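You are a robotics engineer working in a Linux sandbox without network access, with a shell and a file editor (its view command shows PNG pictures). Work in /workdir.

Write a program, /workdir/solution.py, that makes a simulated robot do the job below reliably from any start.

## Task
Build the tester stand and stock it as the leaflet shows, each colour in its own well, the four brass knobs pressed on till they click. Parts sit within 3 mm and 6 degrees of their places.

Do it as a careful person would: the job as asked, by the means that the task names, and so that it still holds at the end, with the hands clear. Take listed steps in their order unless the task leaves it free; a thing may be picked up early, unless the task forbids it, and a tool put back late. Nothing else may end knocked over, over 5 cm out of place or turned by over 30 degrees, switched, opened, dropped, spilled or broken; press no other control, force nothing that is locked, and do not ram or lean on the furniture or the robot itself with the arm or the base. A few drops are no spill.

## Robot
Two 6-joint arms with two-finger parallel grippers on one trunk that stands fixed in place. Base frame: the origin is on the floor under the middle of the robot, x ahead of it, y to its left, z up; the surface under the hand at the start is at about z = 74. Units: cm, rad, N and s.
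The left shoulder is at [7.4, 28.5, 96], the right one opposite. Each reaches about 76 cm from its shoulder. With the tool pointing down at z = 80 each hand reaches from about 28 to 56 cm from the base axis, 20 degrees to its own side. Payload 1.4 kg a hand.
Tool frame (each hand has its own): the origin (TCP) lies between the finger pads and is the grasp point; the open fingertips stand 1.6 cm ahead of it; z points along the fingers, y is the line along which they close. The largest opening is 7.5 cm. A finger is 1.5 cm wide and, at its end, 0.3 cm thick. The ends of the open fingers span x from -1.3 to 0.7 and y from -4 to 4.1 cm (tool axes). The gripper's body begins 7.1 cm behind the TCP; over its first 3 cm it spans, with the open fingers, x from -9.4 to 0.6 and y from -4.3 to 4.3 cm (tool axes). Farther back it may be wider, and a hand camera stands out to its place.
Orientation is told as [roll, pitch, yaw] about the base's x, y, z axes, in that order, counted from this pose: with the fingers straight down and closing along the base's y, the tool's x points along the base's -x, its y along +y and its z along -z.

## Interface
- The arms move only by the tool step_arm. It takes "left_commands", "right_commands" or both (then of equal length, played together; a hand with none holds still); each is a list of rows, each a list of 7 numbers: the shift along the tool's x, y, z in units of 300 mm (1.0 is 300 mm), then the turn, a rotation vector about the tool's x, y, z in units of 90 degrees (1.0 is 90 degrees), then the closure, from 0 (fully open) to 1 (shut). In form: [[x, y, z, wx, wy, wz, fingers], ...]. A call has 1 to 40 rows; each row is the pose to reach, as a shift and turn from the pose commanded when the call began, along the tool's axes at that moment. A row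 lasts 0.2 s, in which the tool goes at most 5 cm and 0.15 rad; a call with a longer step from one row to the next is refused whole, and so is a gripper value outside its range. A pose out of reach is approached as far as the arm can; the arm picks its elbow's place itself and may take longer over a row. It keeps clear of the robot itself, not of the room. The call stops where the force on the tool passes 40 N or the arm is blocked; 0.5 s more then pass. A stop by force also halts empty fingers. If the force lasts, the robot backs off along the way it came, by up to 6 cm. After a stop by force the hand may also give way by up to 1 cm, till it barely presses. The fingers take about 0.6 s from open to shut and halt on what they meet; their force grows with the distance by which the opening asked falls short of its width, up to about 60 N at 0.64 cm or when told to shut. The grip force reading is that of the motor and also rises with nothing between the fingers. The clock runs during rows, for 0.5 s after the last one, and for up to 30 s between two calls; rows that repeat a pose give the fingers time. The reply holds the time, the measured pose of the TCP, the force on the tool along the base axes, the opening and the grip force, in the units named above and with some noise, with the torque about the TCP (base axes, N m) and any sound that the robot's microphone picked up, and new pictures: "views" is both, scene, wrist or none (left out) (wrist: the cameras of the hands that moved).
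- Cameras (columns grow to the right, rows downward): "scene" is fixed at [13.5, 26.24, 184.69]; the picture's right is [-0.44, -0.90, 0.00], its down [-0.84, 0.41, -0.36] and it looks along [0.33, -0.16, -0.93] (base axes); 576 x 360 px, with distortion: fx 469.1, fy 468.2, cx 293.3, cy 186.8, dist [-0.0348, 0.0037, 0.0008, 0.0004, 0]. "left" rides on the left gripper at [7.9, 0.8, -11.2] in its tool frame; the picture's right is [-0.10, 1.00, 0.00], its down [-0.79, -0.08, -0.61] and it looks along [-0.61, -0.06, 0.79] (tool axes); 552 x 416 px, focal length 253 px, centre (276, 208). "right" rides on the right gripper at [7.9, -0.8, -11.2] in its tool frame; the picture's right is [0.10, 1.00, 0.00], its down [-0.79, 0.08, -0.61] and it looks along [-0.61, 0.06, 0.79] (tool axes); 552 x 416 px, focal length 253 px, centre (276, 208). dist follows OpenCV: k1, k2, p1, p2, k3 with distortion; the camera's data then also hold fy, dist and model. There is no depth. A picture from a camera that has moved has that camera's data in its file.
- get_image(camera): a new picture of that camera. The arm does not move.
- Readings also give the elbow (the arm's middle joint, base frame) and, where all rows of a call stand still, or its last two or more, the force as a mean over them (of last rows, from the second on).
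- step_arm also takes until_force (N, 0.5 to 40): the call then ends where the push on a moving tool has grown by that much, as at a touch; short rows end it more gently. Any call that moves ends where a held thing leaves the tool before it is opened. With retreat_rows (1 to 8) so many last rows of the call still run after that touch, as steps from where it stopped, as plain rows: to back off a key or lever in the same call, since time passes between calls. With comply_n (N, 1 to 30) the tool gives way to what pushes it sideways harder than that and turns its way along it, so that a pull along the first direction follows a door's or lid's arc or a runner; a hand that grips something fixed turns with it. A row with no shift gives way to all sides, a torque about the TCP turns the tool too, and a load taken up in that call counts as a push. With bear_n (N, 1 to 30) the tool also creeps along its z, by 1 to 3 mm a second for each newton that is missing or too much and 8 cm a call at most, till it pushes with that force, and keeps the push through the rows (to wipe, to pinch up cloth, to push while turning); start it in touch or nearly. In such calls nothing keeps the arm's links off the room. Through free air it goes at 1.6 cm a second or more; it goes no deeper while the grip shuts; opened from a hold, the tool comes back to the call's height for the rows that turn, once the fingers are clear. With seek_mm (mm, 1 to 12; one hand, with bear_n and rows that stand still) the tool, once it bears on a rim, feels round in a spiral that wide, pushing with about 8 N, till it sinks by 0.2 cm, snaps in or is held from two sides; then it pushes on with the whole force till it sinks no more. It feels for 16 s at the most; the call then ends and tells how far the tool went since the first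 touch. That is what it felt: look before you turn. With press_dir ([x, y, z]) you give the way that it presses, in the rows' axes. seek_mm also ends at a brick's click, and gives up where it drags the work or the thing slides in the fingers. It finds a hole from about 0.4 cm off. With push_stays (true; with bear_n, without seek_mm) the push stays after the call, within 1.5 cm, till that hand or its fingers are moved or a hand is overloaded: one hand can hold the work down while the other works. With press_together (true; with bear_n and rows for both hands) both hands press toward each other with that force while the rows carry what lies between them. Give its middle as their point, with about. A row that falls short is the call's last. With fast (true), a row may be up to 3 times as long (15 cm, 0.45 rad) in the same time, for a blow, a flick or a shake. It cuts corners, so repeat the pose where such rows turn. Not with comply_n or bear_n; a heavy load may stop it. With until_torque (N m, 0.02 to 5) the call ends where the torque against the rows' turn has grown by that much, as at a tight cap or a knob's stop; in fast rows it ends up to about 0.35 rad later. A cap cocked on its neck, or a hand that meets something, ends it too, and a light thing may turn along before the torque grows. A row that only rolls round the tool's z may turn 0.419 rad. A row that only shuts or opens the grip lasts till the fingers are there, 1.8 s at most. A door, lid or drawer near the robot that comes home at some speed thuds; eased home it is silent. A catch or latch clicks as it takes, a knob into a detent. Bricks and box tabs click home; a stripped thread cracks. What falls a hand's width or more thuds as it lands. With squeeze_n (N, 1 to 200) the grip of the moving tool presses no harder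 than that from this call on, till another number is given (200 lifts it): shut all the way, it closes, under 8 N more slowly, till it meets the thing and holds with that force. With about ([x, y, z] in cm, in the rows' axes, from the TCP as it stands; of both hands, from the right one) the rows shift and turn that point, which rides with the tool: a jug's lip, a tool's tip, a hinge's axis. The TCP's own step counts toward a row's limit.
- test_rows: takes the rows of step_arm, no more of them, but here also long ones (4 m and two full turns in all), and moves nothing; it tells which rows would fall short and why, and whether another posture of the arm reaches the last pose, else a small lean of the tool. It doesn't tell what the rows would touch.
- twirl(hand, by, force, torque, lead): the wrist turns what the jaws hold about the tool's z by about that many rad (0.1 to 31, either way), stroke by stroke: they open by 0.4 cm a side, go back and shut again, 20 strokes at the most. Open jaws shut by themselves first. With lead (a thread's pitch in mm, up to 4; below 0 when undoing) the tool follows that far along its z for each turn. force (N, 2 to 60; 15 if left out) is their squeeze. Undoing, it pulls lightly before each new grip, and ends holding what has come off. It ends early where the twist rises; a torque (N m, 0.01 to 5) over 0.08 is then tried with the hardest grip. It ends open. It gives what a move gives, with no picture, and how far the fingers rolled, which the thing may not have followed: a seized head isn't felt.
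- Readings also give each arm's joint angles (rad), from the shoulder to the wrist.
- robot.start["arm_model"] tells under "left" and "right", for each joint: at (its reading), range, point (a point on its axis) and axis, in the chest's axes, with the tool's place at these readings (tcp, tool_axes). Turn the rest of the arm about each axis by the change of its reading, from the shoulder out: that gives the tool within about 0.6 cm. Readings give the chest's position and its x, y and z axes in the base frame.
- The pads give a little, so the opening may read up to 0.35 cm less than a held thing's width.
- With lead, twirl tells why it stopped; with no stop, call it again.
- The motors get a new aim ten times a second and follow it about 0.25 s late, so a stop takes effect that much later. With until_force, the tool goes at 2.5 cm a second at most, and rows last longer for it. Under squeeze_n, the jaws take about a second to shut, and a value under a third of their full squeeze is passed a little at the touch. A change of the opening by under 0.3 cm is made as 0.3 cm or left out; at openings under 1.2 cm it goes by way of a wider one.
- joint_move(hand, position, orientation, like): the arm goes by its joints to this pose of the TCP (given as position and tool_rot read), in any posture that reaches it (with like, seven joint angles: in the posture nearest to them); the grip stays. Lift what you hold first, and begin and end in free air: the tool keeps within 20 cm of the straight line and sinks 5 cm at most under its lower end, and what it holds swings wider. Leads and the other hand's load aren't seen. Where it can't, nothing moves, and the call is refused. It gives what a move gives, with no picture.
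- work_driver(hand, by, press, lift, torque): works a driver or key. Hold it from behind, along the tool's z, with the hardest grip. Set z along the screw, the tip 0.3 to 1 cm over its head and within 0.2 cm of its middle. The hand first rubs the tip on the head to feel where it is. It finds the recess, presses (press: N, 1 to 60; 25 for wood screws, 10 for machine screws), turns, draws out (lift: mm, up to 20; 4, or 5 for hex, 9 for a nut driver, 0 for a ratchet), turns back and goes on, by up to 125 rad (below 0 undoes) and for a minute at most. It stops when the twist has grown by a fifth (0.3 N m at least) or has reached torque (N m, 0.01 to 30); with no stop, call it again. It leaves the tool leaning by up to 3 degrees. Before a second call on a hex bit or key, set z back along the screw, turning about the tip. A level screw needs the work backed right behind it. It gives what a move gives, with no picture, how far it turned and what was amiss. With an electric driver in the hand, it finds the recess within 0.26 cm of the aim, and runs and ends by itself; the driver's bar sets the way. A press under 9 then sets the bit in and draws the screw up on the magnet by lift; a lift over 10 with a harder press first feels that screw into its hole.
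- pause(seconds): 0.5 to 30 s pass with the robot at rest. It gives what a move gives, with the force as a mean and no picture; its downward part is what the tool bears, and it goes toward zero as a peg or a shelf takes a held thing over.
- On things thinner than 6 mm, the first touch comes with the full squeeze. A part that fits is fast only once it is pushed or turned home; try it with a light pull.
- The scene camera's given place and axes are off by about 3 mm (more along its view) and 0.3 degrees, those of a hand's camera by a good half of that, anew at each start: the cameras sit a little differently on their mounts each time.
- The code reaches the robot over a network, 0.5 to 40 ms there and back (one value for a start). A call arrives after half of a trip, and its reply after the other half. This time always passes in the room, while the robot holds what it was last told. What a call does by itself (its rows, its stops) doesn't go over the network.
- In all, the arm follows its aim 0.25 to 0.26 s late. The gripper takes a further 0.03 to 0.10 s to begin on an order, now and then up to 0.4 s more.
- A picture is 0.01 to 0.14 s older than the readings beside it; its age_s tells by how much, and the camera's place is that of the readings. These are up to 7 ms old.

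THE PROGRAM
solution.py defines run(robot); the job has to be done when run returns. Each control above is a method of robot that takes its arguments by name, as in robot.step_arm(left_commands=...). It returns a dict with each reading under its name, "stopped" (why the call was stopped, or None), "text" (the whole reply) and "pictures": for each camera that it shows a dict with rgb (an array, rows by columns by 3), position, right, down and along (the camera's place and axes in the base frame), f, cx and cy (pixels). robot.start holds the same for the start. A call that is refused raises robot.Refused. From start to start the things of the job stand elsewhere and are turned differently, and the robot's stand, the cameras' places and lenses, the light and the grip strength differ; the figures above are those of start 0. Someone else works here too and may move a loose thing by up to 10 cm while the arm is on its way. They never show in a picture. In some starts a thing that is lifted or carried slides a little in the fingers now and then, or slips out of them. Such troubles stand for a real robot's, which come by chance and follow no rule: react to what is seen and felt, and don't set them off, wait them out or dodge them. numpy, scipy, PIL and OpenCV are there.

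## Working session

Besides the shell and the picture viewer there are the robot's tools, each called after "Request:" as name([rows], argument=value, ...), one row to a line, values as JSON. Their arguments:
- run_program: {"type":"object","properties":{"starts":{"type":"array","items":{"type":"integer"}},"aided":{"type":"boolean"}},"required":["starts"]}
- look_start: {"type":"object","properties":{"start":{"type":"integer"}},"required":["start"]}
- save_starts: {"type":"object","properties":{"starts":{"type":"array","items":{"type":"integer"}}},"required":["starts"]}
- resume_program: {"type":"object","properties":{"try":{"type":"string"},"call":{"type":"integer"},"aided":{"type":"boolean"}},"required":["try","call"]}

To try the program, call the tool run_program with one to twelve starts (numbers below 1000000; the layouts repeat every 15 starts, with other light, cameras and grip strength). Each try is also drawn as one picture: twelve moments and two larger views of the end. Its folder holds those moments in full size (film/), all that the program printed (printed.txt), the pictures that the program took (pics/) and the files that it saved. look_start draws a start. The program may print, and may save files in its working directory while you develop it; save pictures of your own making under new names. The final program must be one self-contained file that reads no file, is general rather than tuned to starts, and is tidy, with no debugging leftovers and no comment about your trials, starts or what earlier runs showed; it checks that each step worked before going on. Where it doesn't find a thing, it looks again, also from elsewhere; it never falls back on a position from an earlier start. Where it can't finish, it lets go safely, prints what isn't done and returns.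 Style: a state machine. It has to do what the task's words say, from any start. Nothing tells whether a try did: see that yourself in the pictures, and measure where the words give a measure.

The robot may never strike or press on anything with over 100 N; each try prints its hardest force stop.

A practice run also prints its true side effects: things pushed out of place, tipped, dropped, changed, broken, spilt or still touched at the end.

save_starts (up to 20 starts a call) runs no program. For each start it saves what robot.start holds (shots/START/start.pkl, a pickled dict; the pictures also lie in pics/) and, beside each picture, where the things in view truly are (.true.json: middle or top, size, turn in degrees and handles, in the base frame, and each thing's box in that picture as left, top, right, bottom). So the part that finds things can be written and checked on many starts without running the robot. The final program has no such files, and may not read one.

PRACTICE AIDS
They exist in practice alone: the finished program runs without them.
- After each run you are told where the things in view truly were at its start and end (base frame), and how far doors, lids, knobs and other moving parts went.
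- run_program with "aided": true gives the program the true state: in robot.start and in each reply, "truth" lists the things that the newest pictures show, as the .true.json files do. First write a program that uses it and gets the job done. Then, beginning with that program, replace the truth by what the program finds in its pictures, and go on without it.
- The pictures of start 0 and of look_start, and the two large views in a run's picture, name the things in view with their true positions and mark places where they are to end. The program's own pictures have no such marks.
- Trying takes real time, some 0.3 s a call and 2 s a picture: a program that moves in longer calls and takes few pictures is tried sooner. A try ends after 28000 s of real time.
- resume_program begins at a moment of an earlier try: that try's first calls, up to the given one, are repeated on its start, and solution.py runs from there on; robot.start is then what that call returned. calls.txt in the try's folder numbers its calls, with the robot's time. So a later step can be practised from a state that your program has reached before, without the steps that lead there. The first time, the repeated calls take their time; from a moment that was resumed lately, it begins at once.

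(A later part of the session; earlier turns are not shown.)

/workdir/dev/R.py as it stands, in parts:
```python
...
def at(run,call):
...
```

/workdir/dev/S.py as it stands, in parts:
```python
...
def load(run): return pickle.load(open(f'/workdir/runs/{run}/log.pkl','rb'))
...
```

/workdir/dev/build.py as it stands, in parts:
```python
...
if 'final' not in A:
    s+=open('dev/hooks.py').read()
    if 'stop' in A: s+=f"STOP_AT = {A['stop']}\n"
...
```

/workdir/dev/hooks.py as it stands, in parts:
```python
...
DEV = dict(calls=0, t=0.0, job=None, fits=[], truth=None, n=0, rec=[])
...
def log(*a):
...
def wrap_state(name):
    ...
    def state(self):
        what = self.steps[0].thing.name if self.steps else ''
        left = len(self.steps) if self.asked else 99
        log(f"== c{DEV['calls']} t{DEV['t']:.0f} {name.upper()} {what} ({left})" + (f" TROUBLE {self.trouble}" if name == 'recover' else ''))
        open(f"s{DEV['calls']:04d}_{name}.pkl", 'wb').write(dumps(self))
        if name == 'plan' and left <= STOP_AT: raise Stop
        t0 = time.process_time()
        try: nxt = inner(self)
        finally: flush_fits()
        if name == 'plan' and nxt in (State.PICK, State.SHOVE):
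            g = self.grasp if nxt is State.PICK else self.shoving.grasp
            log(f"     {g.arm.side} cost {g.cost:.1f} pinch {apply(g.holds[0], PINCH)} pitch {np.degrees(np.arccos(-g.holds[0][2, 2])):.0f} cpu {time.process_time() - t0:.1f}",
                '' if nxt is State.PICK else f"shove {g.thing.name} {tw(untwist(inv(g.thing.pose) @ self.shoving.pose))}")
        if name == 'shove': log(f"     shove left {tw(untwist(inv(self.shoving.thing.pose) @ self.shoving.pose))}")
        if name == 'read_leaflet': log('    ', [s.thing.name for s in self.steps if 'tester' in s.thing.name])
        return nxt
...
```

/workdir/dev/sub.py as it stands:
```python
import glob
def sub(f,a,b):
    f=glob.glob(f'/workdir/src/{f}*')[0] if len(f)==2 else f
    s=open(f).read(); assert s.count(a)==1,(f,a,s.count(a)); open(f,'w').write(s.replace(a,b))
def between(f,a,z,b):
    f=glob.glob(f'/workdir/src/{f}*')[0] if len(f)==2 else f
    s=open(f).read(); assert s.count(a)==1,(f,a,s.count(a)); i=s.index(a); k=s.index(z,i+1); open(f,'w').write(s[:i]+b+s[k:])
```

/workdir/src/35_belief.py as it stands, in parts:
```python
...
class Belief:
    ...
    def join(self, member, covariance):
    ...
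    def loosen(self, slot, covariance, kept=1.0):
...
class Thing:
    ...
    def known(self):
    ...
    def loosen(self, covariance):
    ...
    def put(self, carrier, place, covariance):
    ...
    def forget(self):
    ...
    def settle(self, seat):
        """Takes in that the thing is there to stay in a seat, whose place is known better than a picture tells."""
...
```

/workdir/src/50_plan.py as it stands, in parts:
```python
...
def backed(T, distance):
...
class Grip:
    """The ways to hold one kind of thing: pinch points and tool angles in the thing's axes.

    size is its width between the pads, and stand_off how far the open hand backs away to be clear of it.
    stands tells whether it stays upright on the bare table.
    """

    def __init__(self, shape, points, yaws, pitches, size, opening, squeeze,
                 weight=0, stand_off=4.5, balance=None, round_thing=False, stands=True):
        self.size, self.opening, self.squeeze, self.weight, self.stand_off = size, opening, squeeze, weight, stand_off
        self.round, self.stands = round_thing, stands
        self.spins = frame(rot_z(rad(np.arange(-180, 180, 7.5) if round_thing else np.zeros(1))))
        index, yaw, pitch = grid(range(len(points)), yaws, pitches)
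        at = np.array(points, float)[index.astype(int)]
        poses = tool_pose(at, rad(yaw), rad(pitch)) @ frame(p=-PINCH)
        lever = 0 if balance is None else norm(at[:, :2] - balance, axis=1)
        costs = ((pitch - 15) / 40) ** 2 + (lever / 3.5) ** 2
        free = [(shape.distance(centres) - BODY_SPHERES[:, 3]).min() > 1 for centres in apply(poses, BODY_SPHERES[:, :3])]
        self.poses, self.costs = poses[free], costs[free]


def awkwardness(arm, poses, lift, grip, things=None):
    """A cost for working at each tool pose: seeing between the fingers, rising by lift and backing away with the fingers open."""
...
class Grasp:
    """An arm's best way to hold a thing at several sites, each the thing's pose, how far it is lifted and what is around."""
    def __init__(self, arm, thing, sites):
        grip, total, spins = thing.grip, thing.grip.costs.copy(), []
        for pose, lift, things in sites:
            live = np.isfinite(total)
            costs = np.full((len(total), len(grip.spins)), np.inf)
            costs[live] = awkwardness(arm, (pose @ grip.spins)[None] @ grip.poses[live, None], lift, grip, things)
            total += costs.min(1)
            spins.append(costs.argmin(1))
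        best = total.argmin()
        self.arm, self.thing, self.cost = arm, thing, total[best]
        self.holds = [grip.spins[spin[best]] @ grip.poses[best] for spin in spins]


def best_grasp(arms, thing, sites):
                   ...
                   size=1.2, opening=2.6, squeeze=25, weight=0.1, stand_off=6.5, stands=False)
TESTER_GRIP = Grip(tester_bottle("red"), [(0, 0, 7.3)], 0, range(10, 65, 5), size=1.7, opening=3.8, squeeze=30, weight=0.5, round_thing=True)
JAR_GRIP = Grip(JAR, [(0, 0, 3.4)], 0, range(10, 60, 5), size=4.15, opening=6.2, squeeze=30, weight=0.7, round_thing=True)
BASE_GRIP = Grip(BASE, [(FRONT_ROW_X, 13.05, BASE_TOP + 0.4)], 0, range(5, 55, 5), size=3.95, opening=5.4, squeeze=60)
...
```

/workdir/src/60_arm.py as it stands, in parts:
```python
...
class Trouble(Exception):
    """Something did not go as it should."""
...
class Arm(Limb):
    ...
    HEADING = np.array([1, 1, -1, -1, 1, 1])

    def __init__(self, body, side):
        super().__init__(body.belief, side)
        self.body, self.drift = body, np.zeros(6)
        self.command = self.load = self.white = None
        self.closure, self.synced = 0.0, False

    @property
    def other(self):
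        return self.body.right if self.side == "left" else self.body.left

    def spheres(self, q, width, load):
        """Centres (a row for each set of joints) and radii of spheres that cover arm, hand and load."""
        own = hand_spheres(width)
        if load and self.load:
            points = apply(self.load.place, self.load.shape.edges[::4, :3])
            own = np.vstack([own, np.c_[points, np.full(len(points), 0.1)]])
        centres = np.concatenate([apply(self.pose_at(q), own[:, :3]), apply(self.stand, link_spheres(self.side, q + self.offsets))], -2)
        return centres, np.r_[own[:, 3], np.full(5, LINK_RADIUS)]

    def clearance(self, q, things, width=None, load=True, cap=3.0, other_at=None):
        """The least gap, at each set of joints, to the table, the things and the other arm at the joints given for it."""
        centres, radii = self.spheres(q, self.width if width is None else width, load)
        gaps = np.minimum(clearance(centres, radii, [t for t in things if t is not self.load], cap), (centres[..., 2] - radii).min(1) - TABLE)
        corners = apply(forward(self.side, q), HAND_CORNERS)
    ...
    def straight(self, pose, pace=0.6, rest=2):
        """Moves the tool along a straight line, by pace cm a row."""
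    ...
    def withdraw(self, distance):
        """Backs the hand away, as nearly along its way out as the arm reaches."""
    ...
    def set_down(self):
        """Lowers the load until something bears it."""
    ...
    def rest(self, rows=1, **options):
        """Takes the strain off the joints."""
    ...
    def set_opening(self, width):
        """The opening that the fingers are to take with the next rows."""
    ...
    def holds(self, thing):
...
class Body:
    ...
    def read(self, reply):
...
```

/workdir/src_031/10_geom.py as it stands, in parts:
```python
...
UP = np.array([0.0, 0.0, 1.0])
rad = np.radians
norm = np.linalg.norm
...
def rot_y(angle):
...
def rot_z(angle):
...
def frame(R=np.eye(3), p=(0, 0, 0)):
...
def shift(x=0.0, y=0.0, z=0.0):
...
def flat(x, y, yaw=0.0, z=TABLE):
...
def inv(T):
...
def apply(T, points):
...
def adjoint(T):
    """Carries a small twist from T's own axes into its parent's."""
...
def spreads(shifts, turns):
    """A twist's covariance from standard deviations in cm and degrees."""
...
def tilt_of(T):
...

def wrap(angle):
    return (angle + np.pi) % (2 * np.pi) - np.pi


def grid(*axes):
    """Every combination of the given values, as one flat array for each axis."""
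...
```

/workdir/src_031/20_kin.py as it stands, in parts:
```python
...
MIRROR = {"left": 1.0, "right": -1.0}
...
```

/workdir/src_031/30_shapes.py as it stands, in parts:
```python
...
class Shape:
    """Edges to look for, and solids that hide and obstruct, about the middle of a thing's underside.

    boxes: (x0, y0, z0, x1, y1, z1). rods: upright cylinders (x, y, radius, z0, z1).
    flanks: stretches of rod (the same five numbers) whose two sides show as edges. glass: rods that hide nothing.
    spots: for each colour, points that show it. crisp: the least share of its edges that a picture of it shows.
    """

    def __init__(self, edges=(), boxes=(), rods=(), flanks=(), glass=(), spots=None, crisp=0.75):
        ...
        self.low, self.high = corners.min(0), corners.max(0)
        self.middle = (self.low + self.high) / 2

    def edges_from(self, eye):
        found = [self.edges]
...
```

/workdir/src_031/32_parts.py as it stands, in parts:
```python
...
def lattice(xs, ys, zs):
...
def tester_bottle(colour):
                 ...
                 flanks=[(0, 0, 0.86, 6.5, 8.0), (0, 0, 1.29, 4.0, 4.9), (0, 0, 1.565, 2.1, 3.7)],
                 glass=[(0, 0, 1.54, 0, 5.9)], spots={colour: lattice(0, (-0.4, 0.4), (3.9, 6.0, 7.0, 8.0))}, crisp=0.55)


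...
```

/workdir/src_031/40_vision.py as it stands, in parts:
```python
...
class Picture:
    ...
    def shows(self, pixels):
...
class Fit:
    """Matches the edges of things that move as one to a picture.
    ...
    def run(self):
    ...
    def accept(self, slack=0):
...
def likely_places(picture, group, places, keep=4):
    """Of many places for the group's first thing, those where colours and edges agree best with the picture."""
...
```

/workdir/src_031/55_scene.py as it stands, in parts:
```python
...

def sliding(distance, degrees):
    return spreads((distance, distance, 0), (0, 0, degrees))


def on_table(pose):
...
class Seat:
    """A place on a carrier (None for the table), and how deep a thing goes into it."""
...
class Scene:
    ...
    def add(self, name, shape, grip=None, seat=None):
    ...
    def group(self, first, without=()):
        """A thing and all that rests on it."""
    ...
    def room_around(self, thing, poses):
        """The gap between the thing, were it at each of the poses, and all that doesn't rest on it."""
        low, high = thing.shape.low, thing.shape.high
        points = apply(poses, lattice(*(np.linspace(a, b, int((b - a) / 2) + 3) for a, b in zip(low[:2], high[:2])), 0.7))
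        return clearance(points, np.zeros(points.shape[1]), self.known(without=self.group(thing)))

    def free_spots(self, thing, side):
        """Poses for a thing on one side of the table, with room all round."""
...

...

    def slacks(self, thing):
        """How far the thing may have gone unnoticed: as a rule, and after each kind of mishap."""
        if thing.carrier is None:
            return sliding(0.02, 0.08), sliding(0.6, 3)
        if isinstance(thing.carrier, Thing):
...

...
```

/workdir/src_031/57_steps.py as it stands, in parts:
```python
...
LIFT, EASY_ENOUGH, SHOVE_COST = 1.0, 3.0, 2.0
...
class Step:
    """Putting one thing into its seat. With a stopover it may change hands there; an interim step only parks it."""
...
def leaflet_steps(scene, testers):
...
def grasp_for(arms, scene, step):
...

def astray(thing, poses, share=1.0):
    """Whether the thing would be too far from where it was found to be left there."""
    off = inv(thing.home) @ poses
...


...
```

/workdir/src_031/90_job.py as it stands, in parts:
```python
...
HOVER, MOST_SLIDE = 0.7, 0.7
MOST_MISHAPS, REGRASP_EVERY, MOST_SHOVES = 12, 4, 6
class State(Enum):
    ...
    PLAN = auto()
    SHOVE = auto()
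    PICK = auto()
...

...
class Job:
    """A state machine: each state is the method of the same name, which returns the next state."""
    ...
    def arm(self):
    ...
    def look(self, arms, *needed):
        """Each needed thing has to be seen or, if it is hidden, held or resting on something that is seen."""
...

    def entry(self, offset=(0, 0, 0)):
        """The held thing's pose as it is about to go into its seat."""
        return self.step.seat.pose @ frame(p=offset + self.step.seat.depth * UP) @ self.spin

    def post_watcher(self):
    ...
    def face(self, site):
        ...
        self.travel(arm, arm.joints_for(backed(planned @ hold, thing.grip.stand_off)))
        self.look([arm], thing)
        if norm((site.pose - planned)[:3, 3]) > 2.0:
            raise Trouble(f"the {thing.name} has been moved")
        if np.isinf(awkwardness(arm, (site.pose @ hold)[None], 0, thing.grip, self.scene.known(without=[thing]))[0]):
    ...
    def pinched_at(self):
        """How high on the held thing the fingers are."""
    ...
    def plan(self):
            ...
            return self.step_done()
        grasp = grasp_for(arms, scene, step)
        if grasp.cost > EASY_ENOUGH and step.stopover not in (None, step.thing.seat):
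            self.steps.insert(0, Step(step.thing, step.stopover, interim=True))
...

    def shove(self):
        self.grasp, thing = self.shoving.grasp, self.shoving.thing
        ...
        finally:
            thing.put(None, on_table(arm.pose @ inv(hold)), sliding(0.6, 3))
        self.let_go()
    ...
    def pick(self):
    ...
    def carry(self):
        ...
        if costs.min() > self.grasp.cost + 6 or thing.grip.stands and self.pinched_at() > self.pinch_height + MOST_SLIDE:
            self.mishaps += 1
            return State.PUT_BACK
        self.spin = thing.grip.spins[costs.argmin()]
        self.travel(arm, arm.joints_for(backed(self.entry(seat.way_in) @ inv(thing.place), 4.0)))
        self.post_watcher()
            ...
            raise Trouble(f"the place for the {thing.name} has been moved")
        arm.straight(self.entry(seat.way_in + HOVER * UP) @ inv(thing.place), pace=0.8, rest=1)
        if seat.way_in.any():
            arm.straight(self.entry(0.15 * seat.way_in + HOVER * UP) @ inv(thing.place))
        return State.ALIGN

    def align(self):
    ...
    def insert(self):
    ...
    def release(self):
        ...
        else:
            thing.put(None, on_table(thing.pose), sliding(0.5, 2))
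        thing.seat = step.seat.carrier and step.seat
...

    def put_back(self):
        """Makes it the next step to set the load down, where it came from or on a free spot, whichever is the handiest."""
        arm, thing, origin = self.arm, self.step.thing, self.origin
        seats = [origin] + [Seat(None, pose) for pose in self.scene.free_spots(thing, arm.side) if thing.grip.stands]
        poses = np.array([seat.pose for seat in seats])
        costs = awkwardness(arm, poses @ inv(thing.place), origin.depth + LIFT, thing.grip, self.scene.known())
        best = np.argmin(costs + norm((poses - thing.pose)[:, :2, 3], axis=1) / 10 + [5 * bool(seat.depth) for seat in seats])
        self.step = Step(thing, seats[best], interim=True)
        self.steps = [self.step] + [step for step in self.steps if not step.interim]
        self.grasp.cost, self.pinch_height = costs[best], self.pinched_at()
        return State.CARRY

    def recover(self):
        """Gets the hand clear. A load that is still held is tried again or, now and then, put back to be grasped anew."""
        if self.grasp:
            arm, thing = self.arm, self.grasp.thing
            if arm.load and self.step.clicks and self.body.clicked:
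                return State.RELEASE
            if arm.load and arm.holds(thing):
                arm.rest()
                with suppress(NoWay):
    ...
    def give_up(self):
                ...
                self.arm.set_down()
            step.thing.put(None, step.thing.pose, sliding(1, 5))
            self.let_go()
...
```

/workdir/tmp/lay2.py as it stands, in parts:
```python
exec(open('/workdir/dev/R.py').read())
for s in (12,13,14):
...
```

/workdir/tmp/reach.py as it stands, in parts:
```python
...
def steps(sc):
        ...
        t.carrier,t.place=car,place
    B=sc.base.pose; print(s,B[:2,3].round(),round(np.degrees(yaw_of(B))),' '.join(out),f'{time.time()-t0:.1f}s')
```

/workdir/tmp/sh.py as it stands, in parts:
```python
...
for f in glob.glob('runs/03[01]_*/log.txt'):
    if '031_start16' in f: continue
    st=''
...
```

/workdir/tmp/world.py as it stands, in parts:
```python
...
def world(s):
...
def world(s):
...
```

```bash
cd /workdir && cp -r src src_032a && cat > tmp/ed6.py <<'E'
exec(open('dev/sub.py').read())
sub('10','''def wrap(angle):''','''def on_its_side(T):
    return tilt_of(T) > rad(60)


def wrap(angle):''')
sub('30','''        self.middle = (self.low + self.high) / 2
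''','''        self.middle = (self.low + self.high) / 2
        self.lying = shift(-self.middle[2], 0, self.high[0]) @ frame(rot_y(np.pi / 2))
''')
sub('30','''spots: for each colour, points that show it. crisp: the least share of its edges that a picture of it shows.
''','''spots: for each colour, points that show it. crisp: the least share of its edges that a picture of it shows.
    lying: a round thing's pose on its side, with its top toward x.
''')
sub('35','''    @property
    def pose(self):
        return self.place if self.carrier is None else self.carrier.pose @ self.place

    def sensitivity(self):
        if self.carrier''','''    @property
    def pose(self):
        return self.place if self.carrier is None else self.carrier.pose @ self.place

    @property
    def fallen(self):
        return self.carrier is None and on_its_side(self.place)

    def sensitivity(self):
        if self.carrier''')
sub('50','''    stands tells whether it stays upright on the bare table.
    """

    def __init__(self, shape, points, yaws, pitches, size, opening, squeeze,
                 weight=0, stand_off=4.5, balance=None, round_thing=False, stands=True):
        self.size, self.opening, self.squeeze, self.weight, self.stand_off = size, opening, squeeze, weight, stand_off
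        self.round, self.stands = round_thing, stands
''','''    stands tells whether it stays upright on the bare table. If it topples when dropped, fallen is the grip for it then.
    """

    FALLEN_PITCHES = (-70, -60, -55, -50, -45, 50, 55, 60, 65, 70, 80, 90, 100)

    def __init__(self, shape, points, yaws, pitches, size, opening, squeeze,
                 weight=0, stand_off=4.5, balance=None, round_thing=False, stands=True, topples=False):
        self.size, self.opening, self.squeeze, self.weight, self.stand_off = size, opening, squeeze, weight, stand_off
        self.round, self.stands = round_thing, stands
        self.fallen = Grip(shape, points, yaws, self.FALLEN_PITCHES, size, opening, squeeze, round_thing=True) if topples else None
''')
sub('50','''        grip, total, spins = thing.grip, thing.grip.costs.copy(), []
''','''        grip = thing.grip.fallen if thing.fallen else thing.grip
        total, spins = grip.costs.copy(), []
''')
sub('50','''range(10, 65, 5), size=1.7, opening=3.8, squeeze=30, weight=0.5, round_thing=True)''','''range(10, 65, 5),
                   size=1.7, opening=3.8, squeeze=30, weight=0.5, round_thing=True, topples=True)''')
sub('50','''weight=0.7, round_thing=True)''','''weight=0.7, round_thing=True, topples=True)''')
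sub('55','''def sliding(distance, degrees):
    return spreads((distance, distance, 0), (0, 0, degrees))
''','''def sliding(pose, distance, degrees):
    """The spread of a thing that slides and turns on the table."""
    to_own = adjoint(frame(pose[:3, :3].T))
    return to_own @ spreads((distance, distance, 0), (0, 0, degrees)) @ to_own.T
''')
sub('55','''        points = apply(poses, lattice(*(np.linspace(a, b, int((b - a) / 2) + 3) for a, b in zip(low[:2], high[:2])), 0.7))
''','''        xs, ys = (np.linspace(a, b, int((b - a) / 2) + 3) for a, b in zip(low[:2], high[:2]))
        points = apply(poses, lattice(xs, ys, np.arange(0, high[2], 3) + 0.7))
''')
between('55','''    def free_spots(self''','''    def slacks(''','''    def free_spots(self, thing, side, posture=np.eye(4)):
        """Poses for a thing on one side of the table, with room all round."""
        turns = range(-180, 180, 30) if thing.grip.round else (-30, -15, 0, 15, 30)
        poses = flat(*grid(range(30, 58, 3), MIRROR[side] * np.arange(5, 45, 3), rad(turns))) @ posture
        return poses[self.room_around(thing, poses) > 2.9]

    def sightings(self, picture, thing):
        """Places where the picture may show the thing, each with its slack. One that has been seen before may have fallen over."""
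        def all_over(step, yaws):
            return flat(*grid(np.arange(21, 68 if small else 80, step), np.arange(-62, 58, step), rad(yaws)))

        small = thing.shape.high[:2].max() < 3
        searches = [(all_over(0.5, 0), 0.3, 3) if small else (all_over(1, range(-48, 49, 6)), 0.6, 3)]
        if thing.home is not None and thing.grip and thing.grip.fallen:
            searches.append((all_over(1, range(0, 360, 15)) @ thing.shape.lying, 0.5, 6))
        return [(place, sliding(place, cm, degrees))
                for places, cm, degrees in searches for place in likely_places(picture, self.group(thing), places)]

    def find(self, picture, thing):
        """Searches the picture for a thing anywhere on the table; True if it is there."""
        before = thing.carrier, thing.place
        thing.put(None, flat(0, 0), spreads(0, 0))
        best, best_merit = None, 0
        for place, slack in self.sightings(picture, thing):
            thing.place = place
            if self.room_around(thing, place[None])[0] < -0.65:
                continue
            fit = Fit(picture, self.group(thing), self.known(), slack).run()
            unmistakable = fit.count > 200 and fit.share > 0.93
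            tint = max(fit.tint() or 0, 0.4 * unmistakable)
            merit = (fit.share + tint - thing.shape.crisp - 0.45) * fit.count
            if fit.count > 0.2 * len(fit.edges) + 30 and fit.share > thing.shape.crisp and tint > 0.35 and merit > best_merit:
                best, best_merit = (place, fit), merit
        if best is None:
            thing.put(*before, spreads(0, 0) if before[1] is None else sliding(before[1], 0.5, 2))
            return False
        thing.place = best[0]
        best[1].accept(sliding(thing.place, 4, 15))
        thing.seat, thing.home = None, thing.home if thing.shoved else thing.pose
        return True

''')
sub('55','return sliding(0.02, 0.08), sliding(0.6, 3)','return sliding(thing.pose, 0.02, 0.08), sliding(thing.pose, 0.6, 3)')
sub('57','''def astray(thing''','''def righting_grasp(arms, scene, thing):
    """A grasp of a fallen thing that lets it be stood up; failing that, any grasp, to lay it down elsewhere."""
    site = thing.pose, LIFT, scene.known(without=[thing])
    best = min((Grasp(arm, thing, [site, (flat(*arm.middle[:2]), LIFT, [])]) for arm in arms), key=lambda grasp: grasp.cost)
    return best if best.cost < 8 else best_grasp(arms, thing, [site])


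def astray(thing''')
sub('90','''on_table(arm.pose @ inv(hold)), sliding(0.6, 3))''','''on_table(arm.pose @ inv(hold)), sliding(start, 0.6, 3))''')
sub('90','''thing.put(None, on_table(thing.pose), sliding(0.5, 2))''','''thing.put(None, step.seat.pose, sliding(step.seat.pose, 0.5, 2))''')
sub('90','''step.thing.put(None, step.thing.pose, sliding(1, 5))''','''step.thing.put(None, step.thing.pose, sliding(step.thing.pose, 1, 5))''')
E
python3 tmp/ed6.py && cat dev/S.py && cat > tmp/ly1.py <<'E'
exec(open('dev/R.py').read())
import time
for c in (546,548,552,555,558,561,564,566,568,574,590,593,621,629):
    job,pics,truth=at('031_start16',c); t=job.scene.testers['purple']
    tr=[u for u in truth if 'purple' in u['name']]
    for side,p in pics.items():
        t.forget(); DEV['fits']=[]; t0=time.time(); ok=job.scene.find(p,t)
        fs=[f for f in DEV['fits']]
        print(c,side[0],ok,f'{time.time()-t0:.1f}s',' '.join(f"{'L' if on_its_side(p.camera.pose@f.relative) else 'U'}{f.share:.2f}/{f.count}/{(f.tint() or 0):.2f}" for f in fs if f.share>.4),
          (apply(t.pose,t.shape.middle),np.degrees(np.arctan2(t.pose[1,2],t.pose[0,2])).round()) if ok else '', (tr[0]['centre'],tr[0]['yaw']) if tr and ok else '')
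E
python3 tmp/ly1.py
```

```text
import glob,sys,pickle,time
sys.path.insert(0,'/workdir/dev')
exec(compile(''.join(open(f).read() for f in sorted(glob.glob('/workdir/src/*.py'))),'all','exec'))
from mont import mont
np.set_printoptions(precision=2,suppress=True,linewidth=170)
def read_pose(r,side): return frame(Rotation.from_euler('xyz',r[side+'_tool_rot']).as_matrix()@TOOL_DOWN,r[side+'_position'])
def cam_pose(d): return frame(Rotation.from_matrix(np.array([d['right'],d['down'],d['along']]).T).as_matrix(),d['position'])
def qcov(side,q,cam,sig):
    J=jacobian(side,q,cam[:3,3]); J=np.vstack([cam[:3,:3].T@J[:3],cam[:3,:3].T@J[3:]]); return J@np.diag(np.broadcast_to(sig,6)**2)@J.T
def draw(fits,k=2):
    pic=fits[0].picture; im=cv2.resize(cv2.cvtColor(pic.rgb,cv2.COLOR_RGB2BGR),None,fx=k,fy=k,interpolation=cv2.INTER_CUBIC)
    for f in fits:
        P,px,n=f.project(f.relative(f.x),f.edges); s=pic.shows(px)
        if not s.any(): continue
        o,c=pic.nearest_edges(px[s],n[s],1.5)
        for q,oo,cc in zip(px[s],o,c): cv2.circle(im,tuple(((q+.5)*k-.5).round().astype(int)),1,(0,255,0) if abs(oo)<.8 and cc>.1 else (0,0,255),-1)
    return im
def truth_pose(t,z=None): return flat(t['centre'][0],t['centre'][1],rad(t['yaw']+90),t['foot_top_z'][0] if z is None else z)
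def rectify(pic,Trel,o,du,dv,w,h,k=60,ticks=.5):
    # plane through o (object frame); picture right = du, up = dv; spans +-w, +-h
    U,V=np.meshgrid(np.arange(-w,w,1/k),np.arange(h,-h,-1/k)); o,du,dv=map(np.array,(o,du,dv))
    uv=pic.pixels(apply(Trel,o+U[...,None]*du+V[...,None]*dv)).astype(np.float32)
    im=cv2.remap(cv2.cvtColor((255*(pic.rgb/255.)**.75).astype(np.uint8),cv2.COLOR_RGB2BGR),uv[...,0],uv[...,1],cv2.INTER_CUBIC)
    u0,v0=o@du,o@dv
    for u in np.arange(np.ceil((u0-w)/ticks)*ticks,u0+w,ticks):
        c=int(round((u-u0+w)*k)); im[:8,c:c+1]=(0,255,255); im[::10,c:c+1]=(0,255,255); cv2.putText(im,'%g'%round(u*du.sum(),2),(c-10,20),0,.35,(0,255,255))
    for v in np.arange(np.ceil((v0-h)/ticks)*ticks,v0+h,ticks):
        r=int(round((v0+h-v)*k)); im[r:r+1,:8]=(0,255,255); im[r:r+1,::10]=(0,255,255); cv2.putText(im,'%g'%round(v,2),(10,r+4),0,.35,(0,255,255))
    return im
def load(run): return pickle.load(open(f'/workdir/runs/{run}/log.pkl','rb'))
def rawpic(l,sig=[.01,.015,.02,.03,.03,.04]):
    side=l['side'];d=l['r']['pictures'][side];cam=cam_pose(d);q=inverse(side,read_pose(l['r'],side))
    pic=Picture(d,cam,qcov(side,q,cam,sig)+spreads(.2,.3)); pic.block_gripper(nominal_mount(side),l['r'][side+'_width'],side); return pic
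def plot(series,xr,yr,title='',w=300,h=260,gs=10):
    im=np.full((h,w,3),255,np.uint8); X=lambda x:int((x-xr[0])/(xr[1]-xr[0])*w); Y=lambda y:int((yr[1]-y)/(yr[1]-yr[0])*h)
    for g in np.arange(-100,101)*gs: c=(0,0,0) if g==0 else (220,220,220); cv2.line(im,(X(g),0),(X(g),h),c); cv2.line(im,(0,Y(g)),(w,Y(g)),c)
    for (xs,ys),c in zip(series,[(200,0,0),(0,0,220),(0,150,0),(200,0,200)]*5):
        for x,y in zip(xs,ys): cv2.circle(im,(X(x),Y(y)),2,c,-1)
    cv2.putText(im,title,(3,12),0,.45,(0,0,0)); cv2.rectangle(im,(0,0),(w-1,h-1),0); return im
def mr(q): return np.round(np.asarray(q) * 1000).astype(int)
def tw(x): return np.r_[x[:3] * 10, np.degrees(x[3:])].round(1)
546 r False 0.4s U0.48/25/0.01 L0.48/23/0.00  
548 r False 0.3s U1.00/12/0.00 L0.89/9/0.00  
552 r True 0.6s U0.47/122/0.42 U0.52/122/0.30 U0.62/124/0.19 U0.61/124/0.17 L0.87/129/0.59 L0.88/129/0.59 L0.46/130/0.16 L0.84/129/0.59 (array([ 33.33, -22.53,  75.57]), np.float64(-161.0)) ([33.3, -22.3, 75.5], -71.0)
552 l False 0.3s U0.65/23/0.00 U0.59/32/0.01 L0.49/75/0.01  
555 r False 0.3s U0.53/55/0.00  
555 l False 0.3s   
558 r False 0.3s   
558 l False 0.6s U0.50/68/0.02 L0.92/121/0.29 L0.67/125/0.31 L0.72/123/0.14 L0.64/129/0.31  
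561 r False 0.3s L0.82/22/0.00  
561 l False 0.3s U0.50/14/0.00  
564 r True 0.8s U0.60/122/0.20 U0.55/123/0.52 U0.59/123/0.55 L0.88/129/0.58 L0.85/129/0.58 L0.88/129/0.61 (array([ 33.4 , -22.63,  75.57]), np.float64(-162.0)) ([33.3, -22.3, 75.5], -71.0)
564 l False 0.4s U0.81/27/0.00 U0.56/41/0.00 L0.73/26/0.00 L0.85/27/0.00 L0.62/13/0.67 L0.74/19/0.32  
566 r True 0.7s U0.54/57/0.00 L0.78/127/0.52 L0.78/127/0.52 L0.76/127/0.52 L0.77/127/0.52 (array([ 33.41, -22.48,  75.57]), np.float64(-163.0)) ([33.3, -22.3, 75.5], -71.0)
568 r True 0.7s L0.91/128/0.41 L0.90/128/0.38 L0.47/125/0.05 L0.57/129/0.31 (array([ 33.26, -22.48,  75.57]), np.float64(-163.0)) ([33.3, -22.3, 75.5], -71.0)
574 r True 0.7s L0.84/128/0.58 L0.84/128/0.58 L0.83/128/0.58 L0.84/128/0.58 (array([ 33.33, -22.48,  75.57]), np.float64(-163.0)) ([33.3, -22.3, 75.5], -71.0)
590 r True 1.0s U0.41/120/0.56 U0.55/123/0.15 U0.41/123/0.22 L0.84/128/0.72 L0.83/128/0.75 L0.80/128/0.72 L0.84/128/0.72 (array([ 33.33, -22.47,  75.57]), np.float64(-162.0)) ([33.3, -22.3, 75.5], -71.0)
593 r True 1.1s U0.47/123/0.14 U0.41/123/0.37 U0.45/123/0.22 L0.86/126/0.70 L0.83/126/0.70 L0.80/126/0.70 L0.84/126/0.70 (array([ 33.33, -22.49,  75.57]), np.float64(-162.0)) ([33.3, -22.3, 75.5], -71.0)
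621 r True 0.9s U0.48/120/0.16 U0.51/120/0.15 U0.50/124/0.14 L0.86/127/0.58 L0.84/127/0.58 L0.83/127/0.58 L0.84/127/0.58 (array([ 33.34, -22.44,  75.57]), np.float64(-163.0)) ([33.3, -22.3, 75.5], -71.0)
629 r True 0.7s L0.75/129/0.54 L0.78/129/0.54 L0.48/122/0.12 (array([ 33.23, -22.56,  75.57]), np.float64(-161.0)) ([33.3, -22.3, 75.5], -71.0)
```

```bash
cd /workdir && cat > tmp/ed7.py <<'E'
exec(open('dev/sub.py').read())
sub('55','''        before = thing.carrier, thing.place
''','''        before = thing.place
''')
sub('55','''            thing.put(*before, spreads(0, 0) if before[1] is None else sliding(before[1], 0.5, 2))
            return False
''','''            thing.place = before
            if thing.known:
                thing.loosen(sliding(before, 0.5, 2))
            return False
''')
sub('90','''    def entry(self, offset=(0, 0, 0)):
        """The held thing's pose as it is about to go into its seat."""
        return self.step.seat.pose @ frame(p=offset + self.step.seat.depth * UP) @ self.spin
''','''    def entry(self, short=0.0, height=0.0):
        """The held thing's pose at the mouth of its seat, or short of it by a share of the way in, and higher."""
        seat = self.step.seat
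        return shift(z=height) @ seat.pose @ frame(p=short * seat.way_in + seat.depth * UP) @ self.spin
''')
sub('90','backed(self.entry(seat.way_in) @','backed(self.entry(1) @')
sub('90','''        arm.straight(self.entry(seat.way_in + HOVER * UP) @ inv(thing.place), pace=0.8, rest=1)
        if seat.way_in.any():
            arm.straight(self.entry(0.15 * seat.way_in + HOVER * UP) @ inv(thing.place))
        return State.ALIGN
''','''        arm.straight(self.entry(1, HOVER) @ inv(thing.place), pace=0.8, rest=1)
        if seat.way_in.any():
            arm.straight(self.entry(0.15, HOVER) @ inv(thing.place))
        if on_its_side(seat.pose):
            arm.set_down()
            return State.RELEASE
        return State.ALIGN
''')
sub('90','''        grasp = grasp_for(arms, scene, step)
        if grasp.cost > EASY_ENOUGH and step.stopover''','''        if self.mishaps > MOST_MISHAPS:
            raise Trouble(f"can't get a good hold of the {step.thing.name}")
        if step.thing.fallen:
            self.grasp = righting_grasp(arms, scene, step.thing)
            return State.PICK
        grasp = grasp_for(arms, scene, step)
        if grasp.cost > EASY_ENOUGH and step.stopover''')
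sub('57','''    return best if best.cost < 8 else best_grasp(arms, thing, [site])
''','''    if best.cost > 8:
        best = best_grasp(arms, thing, [site])
    if np.isinf(best.cost):
        raise Trouble(f"the {thing.name} has fallen out of reach")
    return best
''')
sub('90','''        self.look([arm], thing)
        return State.CARRY
''','''        self.look([arm], thing)
        return State.PUT_BACK if on_its_side(self.origin.pose) else State.CARRY
''')
sub('90','''            self.mishaps += 1
            return State.PUT_BACK
''','''            return State.PUT_BACK
''')
between('90','''    def put_back(self):''','''    def recover(self):''','''    def put_back(self):
        """Makes it the next step to set the load down, where it came from or on a free spot, whichever is the handiest.

        A fallen thing that can't be stood up in this grasp is laid down again where it can be grasped better.
        """
        arm, thing, origin, things = self.arm, self.step.thing, self.origin, self.scene.known(without=[self.step.thing])
        postures = [np.eye(4)] * thing.grip.stands + [thing.shape.lying] * on_its_side(origin.pose)
        seats = [origin] + [Seat(None, pose) for posture in postures for pose in self.scene.free_spots(thing, arm.side, posture)]
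        poses = np.array([seat.pose for seat in seats])
        costs = awkwardness(arm, poses @ inv(thing.place), origin.depth + LIFT, thing.grip, things)
        extra = norm((poses - thing.pose)[:, :2, 3], axis=1) / 10 + [5 * bool(seat.depth) for seat in seats]
        lying = on_its_side(poses)
        extra[lying] += 10 + awkwardness(arm, poses[lying] @ thing.grip.righting, LIFT, thing.grip, things)
        best = np.argmin(costs + extra)
        self.step = Step(thing, seats[best], interim=True)
        self.steps = [self.step] + [step for step in self.steps if not step.interim]
        self.grasp.cost, self.pinch_height, self.mishaps = costs[best], self.pinched_at(), self.mishaps + 1
        return State.CARRY

''')
E
python3 tmp/ed7.py; cat > tmp/ly2.py <<'E'
exec(open('tmp/world.py').read())
rng=np.random.default_rng(0)
import collections
for name in sys.argv[1:]:
  C=collections.Counter()
  for s in range(15):
    body,sc=world(s); arms=body.arms
    for k in range(4):
        t=sc.jar if name=='jar' else list(sc.testers.values())[rng.integers(6)]; p0=t.place
        for n in range(200):
            P=flat(p0[0,3]+rng.normal()*3,p0[1,3]+rng.normal()*3,rng.uniform(-np.pi,np.pi))@t.shape.lying
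            if sc.room_around(t,P[None])[0]>0: break
        t.place=P; site=t.pose,LIFT,sc.known(without=[t]); t0=time.time()
        a=min((Grasp(arm,t,[site,(flat(*arm.middle[:2]),LIFT,[])]) for arm in arms),key=lambda g:g.cost); b=best_grasp(arms,t,[site])
        def d(g):
            h=g.holds[0]; T=t.pose@h; return f"{g.arm.side[0]} {g.cost:.1f} p{np.degrees(np.arctan2((h[:3,2]@np.cross(h[:3,1],UP)),-h[2,2])):.0f} side{np.degrees(np.arcsin(T[2,1])):.0f}"
        print(s,t.name[:6],apply(P,t.shape.middle)[:2].round(),np.degrees(np.arctan2(P[1,2],P[0,2])).round(),d(a),'|',d(b),f'{time.time()-t0:.1f}s')
        C['right' if a.cost<=8 else 'any' if np.isfinite(b.cost) else 'none']+=1
        t.place=p0
  print(C)
E
python3 tmp/ly2.py tester
```

```text
0 red te [ 45. -30.] -174.0 r 7.3 p-70 side7 | r 6.5 p-70 side7 0.3s
0 pink t [ 45. -25.] 38.0 l inf p-70 side-0 | l inf p-70 side-0 0.2s
0 red te [ 43. -36.] 114.0 r 8.9 p-70 side-23 | r 8.2 p-70 side-23 0.2s
0 purple [ 36. -19.] -28.0 l inf p-70 side-0 | r 4.6 p100 side0 0.2s
1 blue t [ 31. -27.] 53.0 l inf p-70 side-0 | l inf p-70 side-0 0.2s
1 green  [ 30. -37.] 54.0 r 9.6 p-70 side-23 | r 6.7 p100 side-7 0.2s
1 red te [ 49. -47.] 80.0 r 4.5 p-60 side-7 | r 4.0 p-60 side-7 0.2s
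1 purple [ 37. -22.] -5.0 l inf p-70 side-0 | l inf p-70 side-0 0.1s
2 purple [ 36. -15.] 26.0 l inf p-70 side-0 | l inf p-70 side-0 0.1s
2 red te [ 52. -37.] -98.0 r 2.0 p50 side7 | r 1.6 p55 side7 0.2s
2 purple [ 30. -20.] -159.0 l 4.6 p65 side15 | l 3.5 p70 side15 0.1s
2 pink t [ 50. -28.] -161.0 r 3.6 p-55 side7 | r 3.2 p-55 side7 0.2s
3 pink t [ 50. -36.] -108.0 r 7.3 p-70 side7 | r 6.6 p-70 side7 0.2s
3 blue t [ 43. -34.] -21.0 l inf p-70 side-0 | l inf p-70 side-0 0.1s
3 blue t [ 49. -40.] 162.0 l inf p-70 side-0 | l inf p-70 side-0 0.2s
3 red te [ 49. -42.] -1.0 l inf p-70 side-0 | l inf p-70 side-0 0.1s
4 blue t [ 37. -33.] 84.0 r 5.9 p-70 side-7 | r 5.1 p-70 side-7 0.2s
4 pink t [ 32. -22.] -139.0 r 6.5 p-70 side15 | r 5.8 p-70 side15 0.1s
4 green  [ 30. -31.] -175.0 l 9.5 p70 side30 | l 7.6 p90 side30 0.1s
4 purple [ 46. -27.] 165.0 r 5.6 p-55 side-0 | r 5.1 p-55 side-0 0.2s
5 blue t [ 35. -31.] 116.0 r 6.0 p-50 side7 | r 5.6 p-50 side7 0.2s
5 green  [ 40. -25.] 14.0 l inf p-70 side-0 | l inf p-70 side-0 0.1s
5 pink t [ 43. -32.] 84.0 r 5.6 p-70 side-7 | r 4.9 p-70 side-7 0.2s
5 blue t [ 25. -30.] 79.0 l 3.1 p-50 side7 | l 2.7 p-50 side7 0.2s
6 orange [ 40. -23.] 154.0 r 6.7 p-70 side-7 | r 6.0 p-70 side-7 0.2s
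6 green  [ 32. -34.] -156.0 r 7.5 p-70 side15 | r 6.8 p-70 side15 0.1s
6 pink t [ 47. -33.] 140.0 r 5.4 p-70 side-7 | r 4.6 p-70 side-7 0.1s
6 blue t [ 38. -33.] 22.0 l inf p-70 side-0 | r 3.5 p90 side-7 0.2s
7 blue t [ 42. -27.] 46.0 l inf p-70 side-0 | l inf p-70 side-0 0.3s
7 orange [ 45. -19.] -164.0 r 5.4 p-60 side15 | r 4.7 p-70 side7 0.2s
7 pink t [ 47. -29.] 160.0 l inf p-70 side-0 | l inf p-70 side-0 0.2s
7 purple [ 34. -26.] -159.0 r 9.7 p-70 side15 | r 8.9 p-70 side15 0.2s
8 blue t [ 36. -43.] 172.0 r 5.6 p-70 side-0 | r 4.8 p-70 side-0 0.1s
8 blue t [ 38. -37.] -83.0 r 1.7 p50 side7 | r 1.2 p55 side0 0.2s
8 pink t [ 49. -35.] -56.0 l inf p-70 side-0 | r 8.8 p100 side-15 0.1s
8 red te [ 50. -42.] 89.0 r 8.5 p-70 side15 | r 7.7 p-70 side15 0.3s
9 pink t [ 41. -30.] 61.0 l inf p-70 side-0 | r 5.7 p100 side-15 0.3s
9 red te [ 45. -35.] -38.0 r 8.2 p70 side22 | r 2.7 p80 side7 0.1s
9 red te [ 50. -39.] -110.0 r 1.6 p50 side0 | r 1.2 p50 side0 0.2s
9 red te [ 49. -39.] -148.0 r 2.9 p-45 side-0 | r 2.5 p-45 side-0 0.1s
10 pink t [ 50. -32.] 98.0 r 2.8 p65 side7 | r 2.0 p65 side7 0.2s
10 red te [ 38. -42.] -65.0 r 2.8 p65 side7 | r 1.9 p65 side7 0.1s
10 purple [ 32. -23.] 28.0 r 4.9 p70 side0 | r 2.9 p80 side0 0.2s
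10 orange [ 38. -22.] -154.0 r 5.5 p-60 side15 | r 5.0 p-60 side15 0.1s
11 pink t [ 42. -37.] -148.0 r 3.1 p-45 side-0 | r 2.8 p-45 side-0 0.1s
11 blue t [ 27. -16.] -10.0 r 2.0 p60 side0 | r 1.3 p60 side0 0.1s
11 pink t [ 45. -34.] -134.0 r 2.9 p-45 side-7 | r 2.6 p-45 side-7 0.1s
11 red te [ 48. -49.] 133.0 r 3.7 p-55 side-7 | r 3.2 p-55 side-7 0.1s
12 purple [ 28. -26.] 63.0 r 2.0 p60 side0 | r 1.3 p60 side0 0.2s
12 pink t [ 46. -33.] -147.0 r 4.2 p-60 side-0 | r 3.6 p-60 side-0 0.1s
12 green  [ 26. -26.] -4.0 l inf p-70 side-0 | r 6.7 p90 side30 0.2s
12 pink t [ 43. -35.] 167.0 r 4.4 p-60 side7 | r 3.9 p-60 side7 0.2s
13 green  [ 24. -37.] 37.0 r 8.3 p70 side30 | r 4.9 p90 side22 0.2s
13 purple [ 30. -26.] -157.0 l 9.6 p70 side30 | l 6.1 p90 side22 0.1s
13 pink t [ 50. -37.] 178.0 r 11.0 p-70 side-7 | r 10.3 p-70 side-7 0.1s
13 red te [ 46. -45.] -28.0 l inf p-70 side-0 | r 3.6 p90 side7 0.0s
14 green  [ 35. -32.] 104.0 l 4.9 p-45 side7 | r 3.8 p90 side7 0.2s
14 red te [ 50. -35.] 107.0 r 7.0 p-70 side15 | r 4.0 p90 side0 0.2s
14 purple [ 30. -21.] -180.0 l 2.0 p50 side7 | l 1.5 p50 side7 0.1s
14 orange [ 49. -21.] -130.0 l inf p-70 side-0 | l inf p-70 side-0 0.2s
Counter({'right': 34, 'any': 15, 'none': 11})
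```

```bash
cd /workdir && cat > tmp/ed8.py <<'E'
exec(open('dev/sub.py').read())
sub('50','FALLEN_PITCHES = (-70, -60, -55, -50, -45, 50, 55, 60, 65, 70, 80, 90, 100)','FALLEN_PITCHES = (-68, -60, -55, -50, -45, 50, 55, 60, 65, 75, 90, 100, 110, 120)')
sub('50','''        self.fallen = Grip(shape, points, yaws, self.FALLEN_PITCHES, size, opening, squeeze, round_thing=True) if topples else None
''','''        self.fallen = Grip(shape, np.add(points, 0.2 * UP), yaws, self.FALLEN_PITCHES, size, opening, squeeze, round_thing=True) if topples else None
''')
E
python3 tmp/ed8.py; cat > tmp/ly2.py <<'E'
exec(open('tmp/world.py').read())
rng=np.random.default_rng(0)
import collections
for name in sys.argv[1:]:
  C=collections.Counter(); PP=collections.Counter()
  for s in range(15):
    for k in range(6):
        body,sc=world(s); arms=body.arms
        T=list(sc.testers.values()); steps=leaflet_steps(sc,T); t=sc.jar if name=='jar' else T[k]; p0=t.place
        for st in steps:
            if st.thing is t: break
            st.thing.settle(st.seat)
        for n in range(200):
            P=flat(p0[0,3]+rng.normal()*3,p0[1,3]+rng.normal()*3,rng.uniform(-np.pi,np.pi))@t.shape.lying
            if sc.room_around(t,P[None])[0]>0: break
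        t.place=P; site=t.pose,LIFT,sc.known(without=[t]); t0=time.time()
        a=min((Grasp(arm,t,[site,(flat(*arm.middle[:2]),LIFT,[])]) for arm in arms),key=lambda g:g.cost); b=best_grasp(arms,t,[site])
        def pit(g): h=g.holds[0]; return round(np.degrees(np.arctan2((h[:3,2]@np.cross(h[:3,1],UP)),-h[2,2])))
        def d(g):
            h=g.holds[0]; T=t.pose@h; return f"{g.arm.side[0]} {g.cost:.1f} p{pit(g)} side{np.degrees(np.arcsin(T[2,1])):.0f}"
        if b.cost>8: print(s,t.name[:6],apply(P,t.shape.middle)[:2].round(),np.degrees(np.arctan2(P[1,2],P[0,2])).round(),d(a),'|',d(b),f'room {sc.room_around(t,P[None])[0]:.1f}')
        C['right' if a.cost<=8 else 'any' if np.isfinite(b.cost) else 'none']+=1; PP[('r',pit(a)) if a.cost<=8 else ('a',pit(b))]+=1
  print(C,sorted(PP.items()))
E
python3 tmp/ly2.py tester jar
```

```text
0 orange [ 52. -17.] 16.0 l inf p-68 side-0 | l inf p-68 side-0 room 0.1
1 pink t [ 45. -38.] 156.0 l inf p-68 side-0 | l inf p-68 side-0 room 1.3
2 orange [ 47. -18.] 62.0 l inf p-68 side-0 | l inf p-68 side-0 room 1.0
4 orange [ 54. -25.] -84.0 r 10.1 p-68 side-23 | r 9.4 p-68 side-23 room 0.8
5 orange [ 50. -24.] -93.0 l inf p-68 side-0 | l inf p-68 side-0 room 1.8
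6 green  [ 38. -34.] 19.0 l inf p-68 side-0 | l inf p-68 side-0 room 0.2
9 green  [ 43. -38.] -40.0 l inf p-68 side-0 | l inf p-68 side-0 room 0.3
11 green  [ 26. -31.] 136.0 l inf p-68 side-0 | l inf p-68 side-0 room 3.0
13 green  [ 34. -38.] 25.0 l inf p-68 side-0 | l inf p-68 side-0 room 1.9
13 pink t [ 50. -37.] -111.0 l inf p-68 side-0 | l inf p-68 side-0 room 1.4
14 blue t [ 40. -24.] 21.0 l inf p-68 side-0 | r 8.1 p90 side-30 room 1.7
Counter({'right': 61, 'any': 20, 'none': 9}) [(('a', -68), 11), (('a', 75), 2), (('a', 90), 9), (('a', 100), 4), (('a', 110), 2), (('a', 120), 1), (('r', -68), 9), (('r', -60), 8), (('r', -55), 1), (('r', -50), 6), (('r', -45), 11), (('r', 50), 11), (('r', 55), 2), (('r', 60), 3), (('r', 65), 10)]
3 jar [ 32. -46.] 174.0 l inf p-68 side-0 | l inf p-68 side-0 room 3.0
8 jar [ 26. -48.] 166.0 l inf p-68 side-0 | l inf p-68 side-0 room 3.0
Counter({'right': 65, 'any': 23, 'none': 2}) [(('a', -68), 4), (('a', -60), 1), (('a', 65), 2), (('a', 75), 10), (('a', 90), 6), (('a', 110), 2), (('r', -55), 1), (('r', -50), 4), (('r', -45), 7), (('r', 50), 30), (('r', 55), 17), (('r', 60), 6)]
```

```bash
cd /workdir && cat > tmp/ed9.py <<'E'
exec(open('dev/sub.py').read())
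between('90','''    def put_back(self):''','''    def recover(self):''','''    def put_back(self):
        """Makes it the next step to set the load down, so that it can be grasped anew."""
        seat, self.grasp.cost = resting_place(self.arm, self.scene, self.origin)
        self.step = Step(self.arm.load, seat, interim=True)
        self.steps = [self.step] + [step for step in self.steps if not step.interim]
        self.pinch_height, self.mishaps = self.pinched_at(), self.mishaps + 1
        return State.CARRY

''')
between('57','''def righting_grasp''','''def astray(''','''def righting_grasp(arms, scene, thing):
    """A grasp of a fallen thing that lets it be stood up; failing that, any grasp."""
    site = thing.pose, LIFT, scene.known(without=[thing])
    best = min((Grasp(arm, thing, [site, (flat(*arm.middle[:2]), LIFT, [])]) for arm in arms), key=lambda grasp: grasp.cost)
    return best if best.cost < 8 else best_grasp(arms, thing, [site])


def resting_place(arm, scene, origin):
    """The handiest seat for the load, where it came from or on a free spot, and the cost of working there.

    A fallen thing that can't be stood up in this grasp is laid down again where a better grasp has room.
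    """
    thing, grip, things, fallen = arm.load, arm.load.grip, scene.known(without=[arm.load]), on_its_side(origin.pose)
    postures = [np.eye(4)] * grip.stands + [thing.shape.lying] * int(fallen)
    seats = [origin] + [Seat(None, pose) for posture in postures for pose in scene.free_spots(thing, arm.side, posture)]
    poses = np.array([seat.pose for seat in seats])
    costs = awkwardness(arm, poses @ inv(thing.place), origin.depth + LIFT, grip, things)
    extra = norm((poses - thing.pose)[:, :2, 3], axis=1) / 10 + [5 * bool(seat.depth) for seat in seats]
    if fallen:
        better = grip.fallen.poses[grip.fallen.costs.argmin()]
        extra += np.where(on_its_side(poses), 10 + awkwardness(arm, poses @ better, LIFT, grip, things), 0)
    best = np.argmin(costs + extra)
    return seats[best], costs[best]


''')
sub('90','''        if step.thing.fallen:
            self.grasp = righting_grasp(arms, scene, step.thing)
            return State.PICK
        grasp = grasp_for(arms, scene, step)
''','''        if step.thing.fallen:
            return State.PLAN_RIGHTING
        grasp = grasp_for(arms, scene, step)
''')
sub('90','''    def shove(self):''','''    def plan_righting(self):
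        """A fallen thing is stood up first. If others leave no room for that, it waits till the next of them is out of the way."""
        grasp = righting_grasp(self.arms, self.scene, self.step.thing)
        if np.isfinite(grasp.cost):
            self.grasp = grasp
            return State.PICK
        following = next((step for step in self.steps if not step.thing.fallen), None)
        if following is None:
            raise Trouble(f"the {self.step.thing.name} has fallen out of reach")
        self.steps.remove(following)
        self.steps.insert(0, following)
        return State.PLAN

    def shove(self):''')
sub('90','''    SHOVE = auto()''','''    PLAN_RIGHTING = auto()
    SHOVE = auto()''')
sub('32','(3.9, 6.0, 7.0, 8.0))}, crisp=0.55)','(3.9, 6.0, 7.0, 8.0))}, crisp=0.58)')
sub('dev/hooks.py',"if name == 'plan' and nxt in (State.PICK, State.SHOVE):","if name == 'put_back': log(f\"     seat {self.step.seat.pose[:3, 3]} lying {on_its_side(self.step.seat.pose)} cost {self.grasp.cost:.1f} cpu {time.process_time() - t0:.1f}\")\n        if name.startswith('plan') and nxt in (State.PICK, State.SHOVE):")
E
python3 tmp/ed9.py; tail -22 dev/hooks.py; cat > tmp/e_fall.py <<'E'
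# practice only: topple bottles, then let the job stand them up
_plan0 = Job.plan
def plan(self):
    sc = self.scene
    if not hasattr(self, 'queue'):
        self.rng = np.random.default_rng(int(abs(sc.base.pose[0, 3]) * 1000)); T = list(sc.testers.values())
        self.queue = [T[i] for i in self.rng.permutation(6)[:3]] + [sc.jar]; self.cur = None; self.all = list(self.asked)
    if self.cur is not None and self.cur.known and self.cur.fallen and self.mishaps < 8 and np.isfinite(righting_grasp(self.arms, sc, self.cur).cost):
        self.steps = [s for s in self.all if s.thing is self.cur]
        return _plan0(self)
    if self.cur is not None: log('RESULT', self.cur.name, 'fallen' if self.cur.fallen else 'upright', 'mishaps', self.mishaps)
    if not self.queue: raise Stop
    t = self.cur = self.queue.pop(0); self.mishaps = 0
    self.step = Step(t, Seat(None, t.pose), interim=True); self.steps = [s for s in self.all if s.thing is t]
    self.grasp = best_grasp(self.arms, t, [(t.pose, LIFT, sc.known(without=[t]))]); arm = self.arm
    if np.isinf(self.grasp.cost): return State.PLAN
    Job.pick(self)
    P0 = self.origin.pose
    for n in range(60):
        a = self.rng.uniform(-np.pi, np.pi); r = t.shape.high[0]; tilt = rad(58 if t is sc.jar else 42)
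        P = frame(p=P0[:3, 3] + 0.25 * UP) @ frame(rot_z(a)) @ shift(r) @ frame(rot_y(tilt)) @ shift(-r) @ frame(rot_z(-a)) @ frame(t.pose[:3, :3])
        L = flat(*P0[:2, 3], a) @ shift(r + t.shape.middle[2]) @ t.shape.lying
        if awkwardness(arm, (P @ inv(t.place))[None], 0.5, t.grip, sc.known(without=[t]))[0] < 9 and sc.room_around(t, L[None])[0] > 0.3: break
    log('TOPPLE', t.name, np.degrees(a).round(), n)
    if n == 59: P = t.pose
    arm.straight(shift(z=1.0) @ P @ inv(t.place), pace=0.9); arm.straight(P @ inv(t.place))
    arm.load = None; arm.set_opening(6.5); arm.rest(5)
    arm.withdraw(5); t.forget(); self.grasp = None
    return State.SEARCH
Job.plan = plan
E
python3 dev/build.py extra=tmp/e_fall.py
```

```text
            log(f"     {g.arm.side} cost {g.cost:.1f} pinch {apply(g.holds[0], PINCH)} pitch {np.degrees(np.arccos(-g.holds[0][2, 2])):.0f} cpu {time.process_time() - t0:.1f}",
                '' if nxt is State.PICK else f"shove {g.thing.name} {tw(untwist(inv(g.thing.pose) @ self.shoving.pose))}")
        if name == 'shove': log(f"     shove left {tw(untwist(inv(self.shoving.thing.pose) @ self.shoving.pose))}")
        if name == 'read_leaflet': log('    ', [s.thing.name for s in self.steps if 'tester' in s.thing.name])
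        return nxt
    setattr(Job, name, state)
for _s in State:
    if _s is not State.DONE: wrap_state(_s.name.lower())
def run(robot):
    if SNAPSHOT:
        job = loads(base64.b64decode(SNAPSHOT), robot); job.body.read(robot.start); DEV['calls'] = FIRST_CALL; DEV['t'] = robot.start['time_s']
    else: job = Job(robot)
    DEV['job'] = job
    try:
        PREPARE(job)
        job.run()
    except Stop: print('stopped for development')
    except Exception: log(traceback.format_exc()); print(traceback.format_exc()[-600:])
    log(f"== end c{DEV['calls']} t{DEV['t']:.0f}")
    pickle.dump(DEV['rec'], open('rec.pkl', 'wb'))
def PREPARE(job): pass
SNAPSHOT, FIRST_CALL, STOP_AT, SAVE_PICS = None, 0, -1, True
2377 lines
```

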